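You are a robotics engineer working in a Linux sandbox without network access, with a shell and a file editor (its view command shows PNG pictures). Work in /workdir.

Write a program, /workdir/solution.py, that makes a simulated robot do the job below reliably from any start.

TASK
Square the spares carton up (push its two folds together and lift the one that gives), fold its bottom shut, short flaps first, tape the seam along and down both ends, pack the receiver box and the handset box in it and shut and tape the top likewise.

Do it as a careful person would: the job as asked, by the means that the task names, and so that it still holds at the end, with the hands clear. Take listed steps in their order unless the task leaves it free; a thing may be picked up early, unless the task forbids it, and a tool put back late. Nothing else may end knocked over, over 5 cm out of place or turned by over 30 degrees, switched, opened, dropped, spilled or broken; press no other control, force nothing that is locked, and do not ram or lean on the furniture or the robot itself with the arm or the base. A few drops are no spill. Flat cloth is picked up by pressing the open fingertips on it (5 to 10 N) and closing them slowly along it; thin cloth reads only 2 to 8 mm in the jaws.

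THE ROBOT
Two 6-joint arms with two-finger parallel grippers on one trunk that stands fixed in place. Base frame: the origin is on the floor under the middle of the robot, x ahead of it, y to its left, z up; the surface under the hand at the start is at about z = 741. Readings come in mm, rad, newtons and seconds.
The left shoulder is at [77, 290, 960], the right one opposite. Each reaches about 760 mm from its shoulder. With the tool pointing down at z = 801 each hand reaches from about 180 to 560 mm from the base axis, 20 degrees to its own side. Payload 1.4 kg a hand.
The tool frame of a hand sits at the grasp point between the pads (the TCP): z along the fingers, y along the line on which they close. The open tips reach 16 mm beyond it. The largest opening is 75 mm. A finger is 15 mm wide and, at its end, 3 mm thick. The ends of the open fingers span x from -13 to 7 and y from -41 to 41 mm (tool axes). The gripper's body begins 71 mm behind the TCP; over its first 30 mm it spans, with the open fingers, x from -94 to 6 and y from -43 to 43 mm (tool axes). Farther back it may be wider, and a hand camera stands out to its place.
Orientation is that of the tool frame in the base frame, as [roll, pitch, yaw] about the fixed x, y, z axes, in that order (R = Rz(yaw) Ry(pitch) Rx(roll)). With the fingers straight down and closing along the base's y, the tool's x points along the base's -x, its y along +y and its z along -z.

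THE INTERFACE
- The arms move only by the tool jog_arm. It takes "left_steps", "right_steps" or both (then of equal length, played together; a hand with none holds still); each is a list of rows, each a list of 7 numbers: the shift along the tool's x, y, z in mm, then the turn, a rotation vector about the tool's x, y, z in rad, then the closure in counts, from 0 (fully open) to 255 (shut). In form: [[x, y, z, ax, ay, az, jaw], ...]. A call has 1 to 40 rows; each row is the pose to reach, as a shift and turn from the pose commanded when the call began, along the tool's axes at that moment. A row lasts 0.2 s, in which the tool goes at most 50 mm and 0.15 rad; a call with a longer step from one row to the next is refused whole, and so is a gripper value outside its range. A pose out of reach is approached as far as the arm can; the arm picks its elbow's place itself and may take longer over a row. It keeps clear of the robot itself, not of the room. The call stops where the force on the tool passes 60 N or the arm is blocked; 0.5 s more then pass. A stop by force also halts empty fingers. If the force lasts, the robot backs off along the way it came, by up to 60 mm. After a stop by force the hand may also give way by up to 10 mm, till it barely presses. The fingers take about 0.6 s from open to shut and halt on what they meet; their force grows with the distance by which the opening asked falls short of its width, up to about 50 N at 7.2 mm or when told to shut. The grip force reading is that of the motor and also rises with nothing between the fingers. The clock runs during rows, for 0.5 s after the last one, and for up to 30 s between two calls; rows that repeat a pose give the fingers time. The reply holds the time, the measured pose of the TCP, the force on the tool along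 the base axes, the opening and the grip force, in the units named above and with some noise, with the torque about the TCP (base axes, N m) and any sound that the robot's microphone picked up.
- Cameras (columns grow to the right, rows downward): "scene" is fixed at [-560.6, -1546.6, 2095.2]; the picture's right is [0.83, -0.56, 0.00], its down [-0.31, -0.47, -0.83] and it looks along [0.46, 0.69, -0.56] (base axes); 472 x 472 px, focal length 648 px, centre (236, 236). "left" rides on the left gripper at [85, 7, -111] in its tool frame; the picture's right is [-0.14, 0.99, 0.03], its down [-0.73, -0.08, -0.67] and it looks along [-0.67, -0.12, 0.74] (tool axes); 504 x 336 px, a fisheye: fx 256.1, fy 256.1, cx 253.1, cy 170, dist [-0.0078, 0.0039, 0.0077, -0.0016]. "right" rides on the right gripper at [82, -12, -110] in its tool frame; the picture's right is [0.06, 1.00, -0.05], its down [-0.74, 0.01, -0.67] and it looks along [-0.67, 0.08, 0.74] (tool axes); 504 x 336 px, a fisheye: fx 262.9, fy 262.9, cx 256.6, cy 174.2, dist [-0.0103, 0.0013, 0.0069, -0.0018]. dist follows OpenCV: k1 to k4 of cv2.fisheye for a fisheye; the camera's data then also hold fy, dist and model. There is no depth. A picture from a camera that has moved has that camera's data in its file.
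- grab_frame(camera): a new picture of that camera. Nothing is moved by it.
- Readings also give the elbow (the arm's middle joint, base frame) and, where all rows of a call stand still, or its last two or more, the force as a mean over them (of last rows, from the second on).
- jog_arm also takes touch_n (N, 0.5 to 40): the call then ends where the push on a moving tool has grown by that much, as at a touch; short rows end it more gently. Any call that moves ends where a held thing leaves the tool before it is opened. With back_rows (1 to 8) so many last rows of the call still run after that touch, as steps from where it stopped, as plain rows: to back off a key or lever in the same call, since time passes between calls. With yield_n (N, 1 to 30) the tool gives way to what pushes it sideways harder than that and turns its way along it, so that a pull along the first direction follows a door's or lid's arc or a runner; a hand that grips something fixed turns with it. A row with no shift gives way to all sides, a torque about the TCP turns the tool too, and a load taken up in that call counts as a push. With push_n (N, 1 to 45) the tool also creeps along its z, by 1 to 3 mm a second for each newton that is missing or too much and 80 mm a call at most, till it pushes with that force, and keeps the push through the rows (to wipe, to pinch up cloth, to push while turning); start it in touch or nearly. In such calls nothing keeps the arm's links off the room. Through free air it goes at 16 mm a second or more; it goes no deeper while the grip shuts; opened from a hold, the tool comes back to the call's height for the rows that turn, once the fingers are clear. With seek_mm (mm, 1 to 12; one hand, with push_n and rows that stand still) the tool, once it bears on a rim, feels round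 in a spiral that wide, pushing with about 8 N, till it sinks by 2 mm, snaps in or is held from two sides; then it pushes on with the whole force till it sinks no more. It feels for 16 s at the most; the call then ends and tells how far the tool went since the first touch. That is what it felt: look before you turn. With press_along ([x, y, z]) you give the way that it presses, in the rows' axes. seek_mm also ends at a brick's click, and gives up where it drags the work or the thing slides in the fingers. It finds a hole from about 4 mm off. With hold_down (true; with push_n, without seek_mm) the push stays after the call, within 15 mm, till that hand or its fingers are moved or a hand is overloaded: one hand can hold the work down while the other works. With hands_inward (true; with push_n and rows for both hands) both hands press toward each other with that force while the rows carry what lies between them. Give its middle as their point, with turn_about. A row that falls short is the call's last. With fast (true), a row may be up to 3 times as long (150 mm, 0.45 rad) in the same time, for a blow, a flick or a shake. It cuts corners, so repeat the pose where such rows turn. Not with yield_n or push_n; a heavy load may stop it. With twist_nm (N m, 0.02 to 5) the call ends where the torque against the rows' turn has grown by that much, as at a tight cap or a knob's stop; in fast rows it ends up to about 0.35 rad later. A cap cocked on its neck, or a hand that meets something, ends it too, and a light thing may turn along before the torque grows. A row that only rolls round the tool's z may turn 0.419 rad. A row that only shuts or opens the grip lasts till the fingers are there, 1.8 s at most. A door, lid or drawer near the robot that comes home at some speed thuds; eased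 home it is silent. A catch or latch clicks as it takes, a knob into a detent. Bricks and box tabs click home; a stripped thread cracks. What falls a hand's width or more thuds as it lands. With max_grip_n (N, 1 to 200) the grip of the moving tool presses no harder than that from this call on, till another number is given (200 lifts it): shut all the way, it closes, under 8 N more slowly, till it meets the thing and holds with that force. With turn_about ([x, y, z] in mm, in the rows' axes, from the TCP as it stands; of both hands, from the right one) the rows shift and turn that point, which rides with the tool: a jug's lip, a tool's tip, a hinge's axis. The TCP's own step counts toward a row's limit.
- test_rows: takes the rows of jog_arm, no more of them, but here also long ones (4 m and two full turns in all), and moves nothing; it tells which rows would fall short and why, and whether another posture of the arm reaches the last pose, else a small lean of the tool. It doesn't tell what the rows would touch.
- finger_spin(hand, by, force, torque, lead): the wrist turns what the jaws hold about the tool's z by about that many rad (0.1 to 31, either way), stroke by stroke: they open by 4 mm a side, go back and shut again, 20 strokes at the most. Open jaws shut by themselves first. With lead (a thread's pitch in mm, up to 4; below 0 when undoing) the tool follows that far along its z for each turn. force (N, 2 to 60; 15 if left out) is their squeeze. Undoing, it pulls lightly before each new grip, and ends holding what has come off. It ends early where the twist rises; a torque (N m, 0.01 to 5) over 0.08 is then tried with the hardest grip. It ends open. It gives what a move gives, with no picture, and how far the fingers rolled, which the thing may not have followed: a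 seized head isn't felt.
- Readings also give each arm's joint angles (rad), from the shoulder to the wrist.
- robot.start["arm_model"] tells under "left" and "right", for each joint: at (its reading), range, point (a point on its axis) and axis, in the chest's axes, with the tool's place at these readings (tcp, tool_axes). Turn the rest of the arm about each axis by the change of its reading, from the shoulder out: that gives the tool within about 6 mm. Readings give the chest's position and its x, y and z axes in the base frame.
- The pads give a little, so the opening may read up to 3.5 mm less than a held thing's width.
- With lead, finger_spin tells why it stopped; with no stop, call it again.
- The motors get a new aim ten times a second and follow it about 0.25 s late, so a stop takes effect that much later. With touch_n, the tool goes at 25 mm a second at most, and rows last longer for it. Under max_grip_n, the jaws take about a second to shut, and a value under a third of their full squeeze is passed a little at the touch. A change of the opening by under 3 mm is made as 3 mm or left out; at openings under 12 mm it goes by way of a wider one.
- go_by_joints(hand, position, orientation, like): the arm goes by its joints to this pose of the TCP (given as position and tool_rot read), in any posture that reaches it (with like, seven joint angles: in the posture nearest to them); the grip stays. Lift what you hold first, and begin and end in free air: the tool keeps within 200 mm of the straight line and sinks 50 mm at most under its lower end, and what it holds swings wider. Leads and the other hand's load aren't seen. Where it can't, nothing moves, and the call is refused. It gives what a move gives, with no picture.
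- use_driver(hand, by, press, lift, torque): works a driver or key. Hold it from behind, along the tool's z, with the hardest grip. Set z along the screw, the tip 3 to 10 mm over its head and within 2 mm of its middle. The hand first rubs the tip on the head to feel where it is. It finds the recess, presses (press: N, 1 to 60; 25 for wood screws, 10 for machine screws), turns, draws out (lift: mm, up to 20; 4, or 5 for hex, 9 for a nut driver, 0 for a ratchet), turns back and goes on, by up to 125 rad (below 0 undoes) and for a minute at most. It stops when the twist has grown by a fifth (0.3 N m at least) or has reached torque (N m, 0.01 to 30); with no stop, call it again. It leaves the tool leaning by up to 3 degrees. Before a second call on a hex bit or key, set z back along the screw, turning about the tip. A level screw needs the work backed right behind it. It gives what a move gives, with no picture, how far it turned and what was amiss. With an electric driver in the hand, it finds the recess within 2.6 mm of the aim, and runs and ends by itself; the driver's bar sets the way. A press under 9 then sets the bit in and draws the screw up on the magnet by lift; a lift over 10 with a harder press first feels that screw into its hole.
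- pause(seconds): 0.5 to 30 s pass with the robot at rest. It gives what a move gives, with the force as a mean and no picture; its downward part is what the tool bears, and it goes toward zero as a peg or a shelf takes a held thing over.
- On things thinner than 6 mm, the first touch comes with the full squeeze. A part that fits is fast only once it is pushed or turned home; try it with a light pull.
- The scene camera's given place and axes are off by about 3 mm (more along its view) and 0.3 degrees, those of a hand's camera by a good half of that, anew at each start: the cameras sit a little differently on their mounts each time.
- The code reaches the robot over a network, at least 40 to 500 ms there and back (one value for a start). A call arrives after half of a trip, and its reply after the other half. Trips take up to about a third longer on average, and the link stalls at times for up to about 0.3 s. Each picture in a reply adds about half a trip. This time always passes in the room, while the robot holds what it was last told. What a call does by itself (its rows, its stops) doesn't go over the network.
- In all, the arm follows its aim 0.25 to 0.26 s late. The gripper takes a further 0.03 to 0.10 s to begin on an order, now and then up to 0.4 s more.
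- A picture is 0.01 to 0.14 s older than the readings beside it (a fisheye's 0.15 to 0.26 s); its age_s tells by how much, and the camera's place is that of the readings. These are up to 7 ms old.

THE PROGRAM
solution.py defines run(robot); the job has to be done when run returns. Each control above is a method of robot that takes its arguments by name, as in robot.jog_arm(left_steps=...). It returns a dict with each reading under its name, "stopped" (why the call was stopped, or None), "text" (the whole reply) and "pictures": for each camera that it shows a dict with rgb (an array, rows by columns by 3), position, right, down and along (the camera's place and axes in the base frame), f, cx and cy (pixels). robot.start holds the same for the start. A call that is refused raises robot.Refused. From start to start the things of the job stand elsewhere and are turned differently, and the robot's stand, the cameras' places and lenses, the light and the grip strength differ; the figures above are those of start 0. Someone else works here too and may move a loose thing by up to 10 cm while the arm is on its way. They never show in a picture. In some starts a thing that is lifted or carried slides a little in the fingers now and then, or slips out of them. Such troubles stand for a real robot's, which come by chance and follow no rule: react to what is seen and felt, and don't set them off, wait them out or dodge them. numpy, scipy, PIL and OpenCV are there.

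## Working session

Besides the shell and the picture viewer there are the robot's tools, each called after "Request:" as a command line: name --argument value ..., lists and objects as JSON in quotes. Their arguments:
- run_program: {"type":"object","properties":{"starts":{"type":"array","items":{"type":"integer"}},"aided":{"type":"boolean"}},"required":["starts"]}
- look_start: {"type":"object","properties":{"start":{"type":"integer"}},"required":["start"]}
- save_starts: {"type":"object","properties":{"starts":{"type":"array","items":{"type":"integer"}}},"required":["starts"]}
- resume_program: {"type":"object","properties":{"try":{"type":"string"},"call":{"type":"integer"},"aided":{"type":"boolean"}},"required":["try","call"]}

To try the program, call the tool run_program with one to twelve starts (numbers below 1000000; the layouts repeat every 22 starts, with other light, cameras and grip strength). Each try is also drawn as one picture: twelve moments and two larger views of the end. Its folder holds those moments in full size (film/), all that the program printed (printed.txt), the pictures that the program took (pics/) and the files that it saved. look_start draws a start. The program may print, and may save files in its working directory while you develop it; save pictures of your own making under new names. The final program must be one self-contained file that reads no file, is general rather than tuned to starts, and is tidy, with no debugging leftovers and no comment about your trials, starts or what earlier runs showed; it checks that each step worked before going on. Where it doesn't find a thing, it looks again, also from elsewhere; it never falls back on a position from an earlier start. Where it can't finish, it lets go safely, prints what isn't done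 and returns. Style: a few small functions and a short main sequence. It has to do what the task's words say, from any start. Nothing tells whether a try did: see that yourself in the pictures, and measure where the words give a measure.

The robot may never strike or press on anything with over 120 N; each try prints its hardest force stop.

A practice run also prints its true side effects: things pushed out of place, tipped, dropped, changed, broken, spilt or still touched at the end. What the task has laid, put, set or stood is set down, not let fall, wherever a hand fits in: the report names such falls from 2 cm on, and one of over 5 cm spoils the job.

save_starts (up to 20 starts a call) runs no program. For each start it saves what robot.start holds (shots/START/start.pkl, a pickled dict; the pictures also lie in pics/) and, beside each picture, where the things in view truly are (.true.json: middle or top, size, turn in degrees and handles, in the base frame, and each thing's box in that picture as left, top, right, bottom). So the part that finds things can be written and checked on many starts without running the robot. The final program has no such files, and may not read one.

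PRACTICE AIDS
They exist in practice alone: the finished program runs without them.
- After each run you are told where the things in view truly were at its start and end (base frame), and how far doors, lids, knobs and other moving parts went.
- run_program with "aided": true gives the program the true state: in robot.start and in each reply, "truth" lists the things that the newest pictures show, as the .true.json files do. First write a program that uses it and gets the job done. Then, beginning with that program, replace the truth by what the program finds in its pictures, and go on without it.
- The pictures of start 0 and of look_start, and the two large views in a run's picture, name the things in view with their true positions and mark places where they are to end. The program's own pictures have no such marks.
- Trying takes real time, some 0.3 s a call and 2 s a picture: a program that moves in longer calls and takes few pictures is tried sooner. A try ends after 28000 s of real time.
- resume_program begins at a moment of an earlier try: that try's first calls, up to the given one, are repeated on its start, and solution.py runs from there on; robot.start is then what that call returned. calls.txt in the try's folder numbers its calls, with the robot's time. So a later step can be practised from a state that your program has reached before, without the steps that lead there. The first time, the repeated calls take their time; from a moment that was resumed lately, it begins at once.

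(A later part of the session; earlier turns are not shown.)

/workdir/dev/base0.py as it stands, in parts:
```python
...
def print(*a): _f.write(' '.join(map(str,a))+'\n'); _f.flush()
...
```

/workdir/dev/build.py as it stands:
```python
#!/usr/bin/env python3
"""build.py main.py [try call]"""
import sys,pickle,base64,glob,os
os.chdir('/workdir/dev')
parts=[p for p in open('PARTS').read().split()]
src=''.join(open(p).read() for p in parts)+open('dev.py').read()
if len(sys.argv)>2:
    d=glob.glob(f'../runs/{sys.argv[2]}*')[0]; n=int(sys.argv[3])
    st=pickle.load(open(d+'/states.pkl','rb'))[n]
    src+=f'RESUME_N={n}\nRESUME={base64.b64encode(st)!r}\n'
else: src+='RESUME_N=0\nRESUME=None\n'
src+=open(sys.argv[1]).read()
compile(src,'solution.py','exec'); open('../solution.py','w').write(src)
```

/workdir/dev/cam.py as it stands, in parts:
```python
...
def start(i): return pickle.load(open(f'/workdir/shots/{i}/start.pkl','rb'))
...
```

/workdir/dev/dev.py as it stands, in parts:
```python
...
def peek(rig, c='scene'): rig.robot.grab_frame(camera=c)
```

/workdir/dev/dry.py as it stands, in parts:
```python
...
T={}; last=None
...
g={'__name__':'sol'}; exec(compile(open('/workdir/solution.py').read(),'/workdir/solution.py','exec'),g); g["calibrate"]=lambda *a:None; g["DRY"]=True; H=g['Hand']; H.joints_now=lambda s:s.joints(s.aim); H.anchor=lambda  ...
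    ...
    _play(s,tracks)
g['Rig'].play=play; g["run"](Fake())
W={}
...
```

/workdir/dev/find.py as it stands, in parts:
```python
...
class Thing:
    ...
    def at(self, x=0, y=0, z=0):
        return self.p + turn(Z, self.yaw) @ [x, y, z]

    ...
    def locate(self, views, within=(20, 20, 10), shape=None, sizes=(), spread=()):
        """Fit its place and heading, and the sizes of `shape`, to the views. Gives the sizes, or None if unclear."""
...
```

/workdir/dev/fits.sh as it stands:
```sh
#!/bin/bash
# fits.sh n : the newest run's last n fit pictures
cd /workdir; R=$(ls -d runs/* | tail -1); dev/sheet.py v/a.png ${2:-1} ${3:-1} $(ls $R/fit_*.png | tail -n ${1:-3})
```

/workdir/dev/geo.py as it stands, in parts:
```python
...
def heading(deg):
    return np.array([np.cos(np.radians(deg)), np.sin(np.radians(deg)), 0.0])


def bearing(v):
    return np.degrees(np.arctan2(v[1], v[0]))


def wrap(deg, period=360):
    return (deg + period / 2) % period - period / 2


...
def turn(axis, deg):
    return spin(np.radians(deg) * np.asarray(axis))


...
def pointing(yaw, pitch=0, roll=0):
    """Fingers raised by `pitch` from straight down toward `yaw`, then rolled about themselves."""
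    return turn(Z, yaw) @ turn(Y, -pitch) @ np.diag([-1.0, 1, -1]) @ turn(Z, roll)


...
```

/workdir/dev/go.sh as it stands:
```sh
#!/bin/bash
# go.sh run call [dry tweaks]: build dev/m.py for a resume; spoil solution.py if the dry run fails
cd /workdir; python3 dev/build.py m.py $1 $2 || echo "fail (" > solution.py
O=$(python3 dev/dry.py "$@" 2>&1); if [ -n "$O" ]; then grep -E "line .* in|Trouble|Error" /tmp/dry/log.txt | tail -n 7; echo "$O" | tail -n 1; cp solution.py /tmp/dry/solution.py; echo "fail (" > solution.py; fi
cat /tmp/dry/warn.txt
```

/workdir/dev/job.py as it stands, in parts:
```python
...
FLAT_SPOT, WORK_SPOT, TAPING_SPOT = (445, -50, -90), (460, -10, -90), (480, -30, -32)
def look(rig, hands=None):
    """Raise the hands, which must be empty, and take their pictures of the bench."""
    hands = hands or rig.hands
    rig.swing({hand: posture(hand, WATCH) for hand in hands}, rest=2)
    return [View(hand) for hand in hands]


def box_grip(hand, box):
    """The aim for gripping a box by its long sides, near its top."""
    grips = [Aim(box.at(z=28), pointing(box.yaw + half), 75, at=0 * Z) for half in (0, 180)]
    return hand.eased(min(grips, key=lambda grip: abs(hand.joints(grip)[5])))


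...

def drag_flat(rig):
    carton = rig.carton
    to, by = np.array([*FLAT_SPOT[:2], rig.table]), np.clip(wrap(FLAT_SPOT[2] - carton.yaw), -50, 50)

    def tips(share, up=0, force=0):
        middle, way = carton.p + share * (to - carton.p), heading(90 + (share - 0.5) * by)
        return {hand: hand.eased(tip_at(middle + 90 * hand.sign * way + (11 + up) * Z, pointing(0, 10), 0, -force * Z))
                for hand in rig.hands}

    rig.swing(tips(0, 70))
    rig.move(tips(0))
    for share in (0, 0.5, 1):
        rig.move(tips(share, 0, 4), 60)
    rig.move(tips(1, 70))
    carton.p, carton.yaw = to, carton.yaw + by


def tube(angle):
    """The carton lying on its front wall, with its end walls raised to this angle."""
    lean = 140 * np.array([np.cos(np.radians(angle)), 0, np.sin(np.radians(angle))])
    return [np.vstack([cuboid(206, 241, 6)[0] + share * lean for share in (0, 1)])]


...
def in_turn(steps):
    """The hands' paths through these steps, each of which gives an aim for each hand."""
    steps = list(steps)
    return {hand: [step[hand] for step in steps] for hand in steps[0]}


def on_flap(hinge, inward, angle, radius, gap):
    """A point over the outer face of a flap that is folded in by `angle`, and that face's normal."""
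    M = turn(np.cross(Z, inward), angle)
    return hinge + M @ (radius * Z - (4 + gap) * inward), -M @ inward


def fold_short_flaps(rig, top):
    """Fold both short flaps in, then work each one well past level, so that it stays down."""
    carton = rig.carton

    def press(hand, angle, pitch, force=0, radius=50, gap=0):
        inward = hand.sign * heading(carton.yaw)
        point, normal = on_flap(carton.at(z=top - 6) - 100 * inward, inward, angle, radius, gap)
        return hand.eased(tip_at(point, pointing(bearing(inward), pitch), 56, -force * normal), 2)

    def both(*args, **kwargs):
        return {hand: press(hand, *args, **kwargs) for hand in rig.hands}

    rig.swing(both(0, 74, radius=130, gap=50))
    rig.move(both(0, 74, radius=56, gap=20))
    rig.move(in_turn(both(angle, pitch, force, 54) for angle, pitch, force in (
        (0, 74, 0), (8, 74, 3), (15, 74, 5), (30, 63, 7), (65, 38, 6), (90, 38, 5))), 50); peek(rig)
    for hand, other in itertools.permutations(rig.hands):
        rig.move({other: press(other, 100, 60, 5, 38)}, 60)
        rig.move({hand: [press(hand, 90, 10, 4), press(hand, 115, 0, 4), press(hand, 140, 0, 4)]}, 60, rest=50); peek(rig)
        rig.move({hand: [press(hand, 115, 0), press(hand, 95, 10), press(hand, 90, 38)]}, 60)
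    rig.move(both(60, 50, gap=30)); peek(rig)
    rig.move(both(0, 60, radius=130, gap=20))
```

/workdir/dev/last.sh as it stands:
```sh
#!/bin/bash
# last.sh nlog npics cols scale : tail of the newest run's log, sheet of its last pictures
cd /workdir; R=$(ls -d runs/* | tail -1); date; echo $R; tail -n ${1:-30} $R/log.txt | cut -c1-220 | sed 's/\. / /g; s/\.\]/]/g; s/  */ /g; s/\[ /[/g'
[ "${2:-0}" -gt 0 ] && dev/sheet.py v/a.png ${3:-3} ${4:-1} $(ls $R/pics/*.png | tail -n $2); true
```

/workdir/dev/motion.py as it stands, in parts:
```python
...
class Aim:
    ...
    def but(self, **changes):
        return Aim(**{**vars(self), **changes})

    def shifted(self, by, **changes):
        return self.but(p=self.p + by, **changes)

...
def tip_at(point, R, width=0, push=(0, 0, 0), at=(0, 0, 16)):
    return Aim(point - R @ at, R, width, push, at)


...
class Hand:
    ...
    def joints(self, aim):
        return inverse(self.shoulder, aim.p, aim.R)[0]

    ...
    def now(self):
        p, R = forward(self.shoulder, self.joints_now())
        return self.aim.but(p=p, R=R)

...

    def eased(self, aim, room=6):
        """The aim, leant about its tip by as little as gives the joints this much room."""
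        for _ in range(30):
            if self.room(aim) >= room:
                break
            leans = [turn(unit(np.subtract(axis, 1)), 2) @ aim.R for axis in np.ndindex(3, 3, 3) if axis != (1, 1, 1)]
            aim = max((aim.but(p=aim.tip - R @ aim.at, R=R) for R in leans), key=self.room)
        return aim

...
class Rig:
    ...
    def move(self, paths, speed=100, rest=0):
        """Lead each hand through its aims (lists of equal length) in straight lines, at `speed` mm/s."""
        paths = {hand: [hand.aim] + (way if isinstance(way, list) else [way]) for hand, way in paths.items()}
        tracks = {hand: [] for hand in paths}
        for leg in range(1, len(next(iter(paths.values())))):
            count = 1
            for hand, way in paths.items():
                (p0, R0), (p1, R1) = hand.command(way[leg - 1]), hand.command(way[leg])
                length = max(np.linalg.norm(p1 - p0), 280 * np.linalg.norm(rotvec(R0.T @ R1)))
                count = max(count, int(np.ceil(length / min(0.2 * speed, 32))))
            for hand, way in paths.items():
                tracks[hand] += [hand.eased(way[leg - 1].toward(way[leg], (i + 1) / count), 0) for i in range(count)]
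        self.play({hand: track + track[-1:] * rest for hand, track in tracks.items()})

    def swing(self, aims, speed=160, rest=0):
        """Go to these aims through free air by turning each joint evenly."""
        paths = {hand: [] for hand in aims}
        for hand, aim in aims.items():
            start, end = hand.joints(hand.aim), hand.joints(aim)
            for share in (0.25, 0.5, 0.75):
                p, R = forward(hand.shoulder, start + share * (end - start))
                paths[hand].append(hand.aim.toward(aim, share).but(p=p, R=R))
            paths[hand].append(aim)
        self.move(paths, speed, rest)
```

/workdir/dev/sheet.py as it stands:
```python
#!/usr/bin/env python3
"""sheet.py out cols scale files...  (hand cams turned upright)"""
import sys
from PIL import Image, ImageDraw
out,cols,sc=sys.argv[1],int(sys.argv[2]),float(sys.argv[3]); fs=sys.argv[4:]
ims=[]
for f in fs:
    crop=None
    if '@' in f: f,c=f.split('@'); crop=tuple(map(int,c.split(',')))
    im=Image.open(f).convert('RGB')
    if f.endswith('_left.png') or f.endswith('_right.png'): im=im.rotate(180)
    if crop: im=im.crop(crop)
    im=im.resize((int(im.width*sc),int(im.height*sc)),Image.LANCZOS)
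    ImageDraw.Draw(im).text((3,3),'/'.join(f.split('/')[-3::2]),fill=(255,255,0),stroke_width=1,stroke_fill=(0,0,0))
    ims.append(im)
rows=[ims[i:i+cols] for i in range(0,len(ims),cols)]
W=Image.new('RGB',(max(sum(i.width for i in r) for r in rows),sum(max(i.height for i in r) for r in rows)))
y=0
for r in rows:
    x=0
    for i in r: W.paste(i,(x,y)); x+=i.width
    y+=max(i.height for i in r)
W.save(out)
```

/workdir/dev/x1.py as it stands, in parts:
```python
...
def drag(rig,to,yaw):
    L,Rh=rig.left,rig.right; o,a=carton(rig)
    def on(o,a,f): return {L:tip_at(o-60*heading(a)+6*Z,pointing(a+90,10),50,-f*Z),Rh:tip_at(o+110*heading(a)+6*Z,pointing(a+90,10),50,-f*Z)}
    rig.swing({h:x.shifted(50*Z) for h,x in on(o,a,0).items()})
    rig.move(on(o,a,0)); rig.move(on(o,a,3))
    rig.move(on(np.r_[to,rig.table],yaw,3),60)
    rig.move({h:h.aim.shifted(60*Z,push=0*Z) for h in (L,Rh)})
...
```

View /workdir/v/a.png

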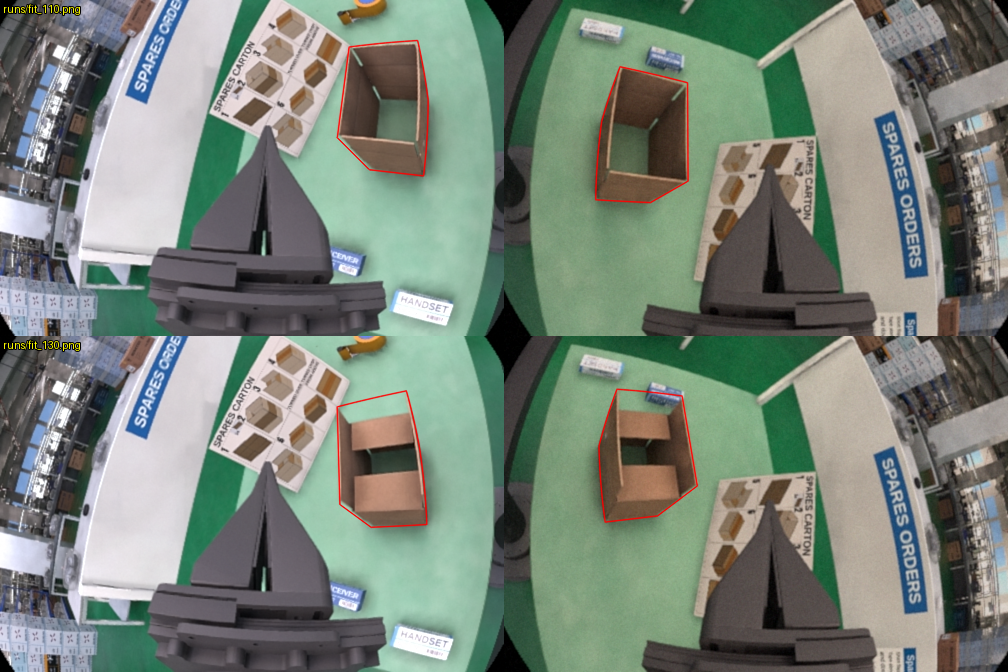

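```bash
cd /workdir; python3 - <<'E'
s=open('dev/job.py').read()
i,j=s.index("def drag_flat"),s.index("def tube")
s=s[:i]+'''def drag(rig, spot, top, force, way=None):
    """Press on the carton with both hands, the left one astride the seam, and slide it toward this spot."""
    left, right, carton = rig.left, rig.right, rig.carton
    to, by = np.array([*spot[:2], rig.table]), np.clip(wrap(spot[2] - carton.yaw), -65, 65)
    way = -80 - by / 2 if way is None else way

    def tips(share, up=0, push=0, width=72):
        middle, yaw = carton.p + share * (to - carton.p) + (top + up) * Z, way + share * by
        return {left: left.eased(tip_at(middle - 60 * heading(yaw), pointing(yaw, 30), width, -push * force * Z)),
                right: right.eased(tip_at(middle + 85 * heading(yaw - 20), pointing(yaw / 2 + 20, 5), 0, -push * 5 * Z))}

    rig.swing(tips(0, 75))
    rig.move({left: [tips(0, 30)[left], tips(0, 0, 1, 40)[left]]}, 40)
    rig.move({right: [tips(0)[right], tips(0, 0, 1)[right]]}, 60); peek(rig)
    rig.move(in_turn(tips(share, 0, 1, 40) for share in (0.25, 0.5, 0.75, 1)), 60); peek(rig)
    rig.move({hand: hand.now().but(push=0 * Z).shifted(75 * Z) for hand in rig.hands}, 60)
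    carton.p, carton.yaw = to, carton.yaw + by


'''+s[j:]
s=s.replace('''    rig.move(both(60, 50, gap=30)); peek(rig)
''','''        rig.move({other: press(other, 90, 60, 0, 38)}, 60)
    rig.move({hand: hand.aim.shifted(40 * Z) for hand in rig.hands}); peek(rig)
''')
s+='''

def standing(top, short, long):
    """The carton on end, with walls up to `top` and the short and long flaps folded in by these angles."""
    plates = []
    for inward, half, across, angle in ((X, 99, 71 * Y, short), (Y, 70, 102 * X, long)):
        for way in (inward, -inward):
            hinge = (top - 5) * Z - half * way
            for ends in ([hinge - 4 * way, -(half + 4) * way], [on_flap(hinge, way, angle, radius, 0)[0] for radius in (0, 70)]):
                plates.append(np.vstack([ends + across, ends - across]))
    return plates


def fold_long_flaps(rig, top):
    """Fold both long flaps in at once, the far one with the left hand, and hold them down till they are creased."""
    carton = rig.carton

    def both(angle, force=0, radius=56, gap=0):
        aims = {}
        for hand in rig.hands:
            along, inward = hand.sign * heading(carton.yaw), hand.sign * heading(carton.yaw - 90)
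            point, normal = on_flap(carton.at(z=top - 3) - 71 * inward, inward, angle, radius, gap + 1)
            R = turn(along, 4 + 4 * hand.sign) @ pointing(bearing(along), 52)
            push = -force * (normal + 0.2 * np.cos(np.radians(angle)) * np.cross(along, normal))
            aims[hand] = hand.eased(tip_at(point + np.interp(angle, [10, 40], [14, 0]) * along, R, 0, push), 4)
        return aims

    rig.swing(both(0, radius=120, gap=20))
    rig.move(both(0, gap=20))
    for angle, force in ((0, 0), (8, 3), (15, 5), (22, 7), (30, 9)):
        rig.move(both(angle, force), 50)
    peek(rig)
    rig.move(in_turn(both(angle, 8, 50) for angle in (45, 60, 75, 90)), 50, rest=50); peek(rig)
    rig.move(in_turn(both(angle, 0, 50) for angle in (90, 70, 40)), 50)
    rig.move({hand: hand.eased(hand.aim.shifted(50 * Z + 60 * hand.sign * Y)) for hand in rig.hands})
'''
open('dev/job.py','w').write(s)
E
python3 -c "
import numpy as np
print(np.cross([0,-1,0],[1,0,0]))"
cat > dev/m.py <<'E'
def main(rig):
    L,Rh,c=rig.left,rig.right,rig.carton
    rig.move({L:L.aim.shifted(5*Z,push=0*Z)},60); rig.move({h:[h.aim.shifted(40*Z),h.aim.shifted(120*Z+70*h.sign*Y)] for h in rig.hands})
    c.locate(look(rig),(60,60,25),lambda a,b:standing(174,a,b),(60,20),(40,40))
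    fold_long_flaps(rig,174); c.locate(look(rig),(60,60,25),lambda a,b:standing(174,a,b),(60,40),(40,50))
    drag(rig,TAPING_SPOT,174,16,c.yaw); c.locate(look(rig),(60,60,25),lambda a,b:standing(174,a,b),(60,40),(40,50))
E
dev/go.sh 068 124
```

```text
[0 0 1]
  File "/workdir/solution.py", line 842, in run
  File "/workdir/solution.py", line 885, in main
  File "/workdir/solution.py", line 654, in drag
  File "/workdir/solution.py", line 256, in move
  File "/workdir/solution.py", line 207, in command
    raise Trouble(f"the {self.side} hand cannot reach {aim.tip.round()} {self.joints(aim).round()}")
sol.Trouble: the right hand cannot reach [532. -97. 985.] [ 21.  59. -76.  93.   1.  17.]
sol.Trouble: the right hand cannot reach [532. -97. 985.] [ 21.  59. -76.  93.   1.  17.]
```

```bash
cd /workdir; python3 - <<'E'
import re
s=open('dev/motion.py').read()
s=s.replace("def eased(self, aim, room=6)","def eased(self, aim, room=4)")
s=s.replace("paths = {hand: [hand.aim] + (way if isinstance(way, list) else [way]) for hand, way in paths.items()}","paths = {hand: [hand.aim, *map(hand.eased, np.ravel(way))] for hand, way in paths.items()}")
s=s.replace("start, end = hand.joints(hand.aim), hand.joints(aim)","start, end = hand.joints(hand.aim), hand.joints(hand.eased(aim))")
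open('dev/motion.py','w').write(s)
s=open('dev/job.py').read()
def strip(s):
    out='';i=0
    for m in re.finditer(r'(hand|left|right)\.eased\(',s):
        if m.start()<i or s[m.end():].startswith('min(grips'): continue
        d=1;j=m.end()
        while d: d+={'(':1,')':-1}.get(s[j],0); j+=1
        out+=s[i:m.start()]+re.sub(r', \d$','',s[m.end():j-1]); i=j
    return out+s[i:]
s=strip(s).replace("pointing(yaw / 2 + 20, 5)","pointing(20, 20)")
open('dev/job.py','w').write(s)
s=open('dev/dry.py').read()
s=s.replace("g['Rig'].play=play;","""_e=H.eased; EZ={}
def eased(s,a,room=4):
    b=_e(s,a,room); d=np.degrees(np.linalg.norm(g['rotvec'](a.R.T@b.R)))
    if d>1: who=s.side+[f' {f.name}:{f.line[:50]}' for f in traceback.extract_stack() if f.name not in('eased','move','swing')][-1]; EZ[who]=max(EZ.get(who,0),round(d))
    return b
H.eased=eased; g['Rig'].play=play;""")
s+="    for k,v in EZ.items(): print('EASED',v,k,file=f)\n"
open('dev/dry.py','w').write(s)
E
dev/go.sh 068 124
```

```text
EASED 6 left fold_long_flaps:rig.swing(both(0, radius=120, gap=20))
EASED 2 right drag:rig.move({hand: hand.now().but(push=0 * Z).shifted
```

Request:
resume_program --try "068_start18" --call 124 --aided true

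```text
start 18: the program ran to its end; ended at 373 s after 31 calls; force stops 0; side effects: none; picture: runs/069_start18/film.png
truly, at the start (base frame, mm): spares carton middle [400.0, -87.0, 737.0], turned -86.0 degrees; receiver box middle [541.0, 118.0, 754.0], turned 78.0 degrees; spares carton inside top [355.0, -90.0, 808.0], turned -86.0 degrees; handset box middle [370.0, 162.0, 751.0], turned 178.0 degrees; spares carton back wall middle [408.0, -227.0, 745.0], turned to 178.0 degrees (shut 90.0, open 0.0); spares carton back bottom flap middle [322.0, -232.0, 745.0], turned to 0.0 degrees (shut 90.0, open 0.0); spares carton front bottom flap middle [314.0, -93.0, 737.0], turned to 0.0 degrees (shut 90.0, open 0.0); spares carton left wall middle [398.0, -57.0, 743.0], turned to 2.0 degrees (shut 90.0, open 0.0); spares carton left bottom flap middle [316.0, -62.0, 743.0], turned to 0.0 degrees (shut 90.0, open 0.0); spares carton back top flap middle [494.0, -222.0, 745.0], turned to 0.0 degrees (shut 90.0, open 0.0); spares carton front top flap middle [486.0, -82.0, 737.0], turned to 0.0 degrees (shut 90.0, open 0.0); spares carton left top flap middle [480.0, -52.0, 743.0], turned to 0.0 degrees (shut 90.0, open 0.0); carton leaflet middle [798.0, -151.0, 868.0], turned -107.0 degrees
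truly, at the end (base frame, mm): spares carton middle [445.0, -18.0, 856.0], turned 53.0 degrees; receiver box middle [556.0, 333.0, 754.0], turned 180.0 degrees; spares carton inside top [388.0, 26.0, 901.0], turned 53.0 degrees; handset box middle [324.0, 389.0, 751.0], turned -179.0 degrees; spares carton front bottom flap middle [444.0, -17.0, 943.0], turned to 2.1 degrees (shut 90.0, open 0.0); spares carton back bottom flap middle [343.0, 62.0, 939.0], turned to 24.7 degrees (shut 90.0, open 0.0); spares carton right bottom flap middle [428.0, 80.0, 905.0], turned to 86.7 degrees (shut 90.0, open 0.0); spares carton left bottom flap middle [348.0, -27.0, 907.0], turned to 84.1 degrees (shut 90.0, open 0.0); spares carton right wall middle [450.0, 108.0, 856.0], turned to 89.1 degrees (shut 90.0, open 0.0)
truly, parts that move: spares carton back wall turns from 90 (shut) to 0 (open) degrees: 178 at the start, 87.4 to 178 on the way, 90.9 at the end; spares carton back bottom flap turns from 90 (shut) to 0 (open) degrees: 0 at the start, 0 to 57.2 on the way, 24.7 at the end; spares carton front bottom flap turns from 90 (shut) to 0 (open) degrees: 0 at the start, 0 to 28.4 on the way, 2.1 at the end; spares carton left wall turns from 90 (shut) to 0 (open) degrees: 2 at the start, 2 to 92.6 on the way, 89.1 at the end; spares carton left bottom flap turns from 90 (shut) to 0 (open) degrees: 0 at the start, 0 to 139.6 on the way, 84.1 at the end; spares carton back top flap turns from 90 (shut) to 0 (open) degrees: 0 at the start, 0 to 1.1 on the way, 0.6 at the end; spares carton front top flap turns from 90 (shut) to 0 (open) degrees: 0 at the start, -0.1 to 1 on the way, 1 at the end; spares carton left top flap turns from 90 (shut) to 0 (open) degrees: 0 at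 the start, 0 to 0.9 on the way, 0.9 at the end
```

```bash
cd /workdir; dev/last.sh 105; dev/fits.sh 3
```

```text
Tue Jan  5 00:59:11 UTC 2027
runs/069_start18
#125 jog_ 289.8 L [465 51 906] e [-0.1 -1.1 1.2] [-1 1 -0] w56 f [0.6 0 -0.5]
 lB=96 lW=88 rB=93 rW=88 spa[391, -19, 856]y-87t90
#126 jog_ 292.2 L [465 121 1026] e [-0.7 0.9 2 ] [0 -0 0] w56 f [-0 -0.7 -0.5] R [464 -131 1028] e [-1.4 -0.8 0.6] [0 0 0] w56 f [0.3 0 -0.4]
 lB=84 lW=88 rB=88 rW=88 spa[390, -19, 856]y-87t90
#127 jog_ 299.0 L [445 198 1279] e [-2.1 0 3.4] [-0 -0 0] w0 f [0.6 -1 -0.4] R [447 -185 1275] e [-0.1 -0.3 -1.8] [-0 0 0] w0 f [0.3 -0.1 0.2]
#128 grab left
#129 grab right
 SEEN carton [465.8 -15.5] -88.4 err [3.3 2 ] -0.9 clarity 0.82
 SIZES [63.9 1.7]
#130 jog_ 308.4 L [562 -27 1027] e [1.7 -0.8 1.4] [0 -0 0] w0 f [-0.1 -0.2 0.1] R [369 -4 1027] e [0.6 0.5 2 ] [0 -0 -0] w0 f [-0 0.3 -0.4]
#131 jog_ 309.9 L [562 -27 963] e [-0.2 -0.9 -1.7] [0 -0 -0] w0 f [-0.3 0.5 0.4] R [369 -4 963] e [1.1 0.1 -1.4] [-0 -0 0] w0 f [-0.3 -0.4 0.6]
#132 jog_ 311.2 L [542 -27 963] e [6.1 0.8 -0.1] [0 -1 1] w0 f [-0.8 0.1 0.4] R [389 -4 963] e [-5.4 0 -1.2] [-0 1 0] w0 f [0.8 0.3 0 ]
 lB=84 lW=87 rB=88 rW=87 spa[392, -21, 856]y-84t90
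#133 jog_ 312.8 L [534 -28 963] e [3.1 1.5 -0.7] [0 -1 0] w0 f [-3.6 0 -0.7] R [397 -3 963] e [-1.9 -3.2 -2.4] [-0 1 -0] w0 f [3.2 0.8 -1.1]
 bB=11 fB=10 lB=84 lW=88 rB=88 rW=88 spa[393, -25, 856]y-82t90
#134 jog_ 314.0 L [527 -25 962] e [-0.1 -0.4 -2.4] [0 -0 0] w0 f [-5.1 0.3 -1.6] R [404 -6 962] e [-3.5 -2 -2.7] [-1 1 -0] w0 f [5.1 0.9 -2 ]
 bB=20 fB=13 lB=84 lW=88 rB=88 rW=88 spa[394, -26, 856]y-81t90
#135 jog_ 315.3 L [521 -22 961] e [2.7 -2 -2.2] [-0 -1 0] w0 f [-7.3 1.2 -2.8] R [411 -9 961] e [-6.3 -0.8 -1.7] [-1 2 -0] w0 f [6.9 0.8 -3.8]
 bB=24 fB=16 lB=84 lW=91 rB=88 rW=91 spa[395, -28, 856]y-82t90
#136 jog_ 316.6 L [513 -19 958] e [-10.4 -3.9 -14.7] [1 2 -1] w0 f [-7.3 2 -2.9] R [418 -12 958] e [-2.6 2.1 -3.1] [-0 1 0] w0 f [7.3 -0.8 -4.8]
 bB=56 fB=28 lB=89 lW=93 rB=88 rW=93 spa[397, -29, 856]y-82t90
#137 grab scene
 bB=57 fB=28 lB=89 lW=93 rB=88 rW=93 spa[397, -29, 856]y-82t90
#138 jog_ 325.6 L [487 -15 912] e [-22 19 -40.1] [6 7 2] w0 f [0.4 -0.7 -2.1] R [445 -16 912] e [-13.8 -19.6 -37.2] [-6 5 -1] w0 f [-0.2 -0.4 -0.7]
 bB=33 fB=9 lB=99 lW=88 rB=88 rW=88 spa[444, -30, 856]y-29t90
#139 jog_ 330.1 L [487 -15 912] e [-22 19 -40.1] [6 7 2] w0 f [0.4 -0.7 -2.1] R [445 -16 912] e [-13.8 -19.6 -37.2] [-6 5 -1] w0 f [-0.2 -0.4 -0.7]
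#140 grab scene
#141 jog_ 333.4 L [508 -14 949] e [-0.9 -0.2 -1.3] [0 -0 -0] w0 f [-0.3 0.4 0.3] R [423 -17 949] e [-0.2 -1 -2.8] [-0 0 -0] w0 f [-0.1 -0.2 0.6]
 bB=31 fB=9 lB=86 lW=88 rB=88 rW=88 spa[449, -22, 856]y-29t90
#142 jog_ 334.9 L [508 46 999] e [-0.3 0.6 -3.1] [0 0 -0] w0 f [-0.4 0.6 0.5] R [423 -77 999] e [-0.4 -0.8 -1.5] [0 0 -0] w0 f [0.1 -0.3 0.2]
#143 jog_ 341.6 L [445 198 1279] e [-0.6 -0.2 1.4] [0 -0 0] w0 f [0.4 -0.4 0.1] R [447 -185 1275] e [-1.8 0 1 ] [-0 -0 0] w0 f [0.6 0.5 -0.2]
 bB=31 fB=9 lB=86 lW=88 rB=88 spa[449, -22, 856]y-29t90
#144 grab left
#145 grab right
 SEEN carton [465.8 -15.5] -88.4 err [-21.2 -54.5] -59.0 clarity 0.28
#146 jog_ 351.2 L [464 45 985] e [-0.2 -0.1 -3.8] [0 1 -0] w70 f [0 0.3 1 ] R [439 -96 985] e [0.3 -0.5 -1 ] [0 0 -0] w0 f [-0.1 -0.2 0.4]
#147 jog_ 355.9 L [464 45 910] e [-18.2 12 -21 ] [4 4 -0] w40 f [0.7 -0.4 -11.2]
 bB=33 lB=115 lW=88 rB=88 spa[461, -5, 856]y-16t90
#148 jog_ 358.4 R [439 -96 910] e [-10.2 -5.6 -16.8] [-2 3 0] w0 f [-0.6 -0 0.5]
#149 grab scene
#150 jog_ 364.1 L [429 2 910] e [-47.7 38.5 -61.6] [11 13 -0] w40 f [0.5 -0.5 -1.4] R [532 -97 910] e [-13.1 -4.6 -20.9] [-2 4 -0] w0 f [-0.3 -0 0 ]
 bB=25 lB=125 lW=92 rB=92 spa[441, -26, 856]y34t90
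#151 grab scene
#152 jog_ 366.7 L [381 40 923] e [-2.8 0.1 -9.3] [1 1 -0] w40 f [-0 0.1 3.3] R [519 -102 964] e [-0.1 0.6 3.2] [0 -0 -0] w0 f [0.5 0 -0.9]
 bB=25 fB=2 lB=84 lW=89 rB=87 spa[445, -18, 856]y53t90
#153 jog_ 372.2 L [445 198 1279] e [-0.2 0.6 -0.2] [0 0 -0] w0 f [0.8 -0.5 0.3] R [447 -185 1275] e [0.5 0.7 -1.9] [-0 -0 -0] w0 f [-1.4 -0.9 -0.2]
 bB=25 fB=2 lB=84 rB=87 spa[445, -18, 856]y53t90
#154 grab left
 bB=25 fB=2 lB=84 rB=87 rW=89 spa[445, -18, 856]y53t90
#155 grab right
 SEEN carton [480 -30] -32.0 err [91.5 -57 ] -84.8 clarity 0.32
```

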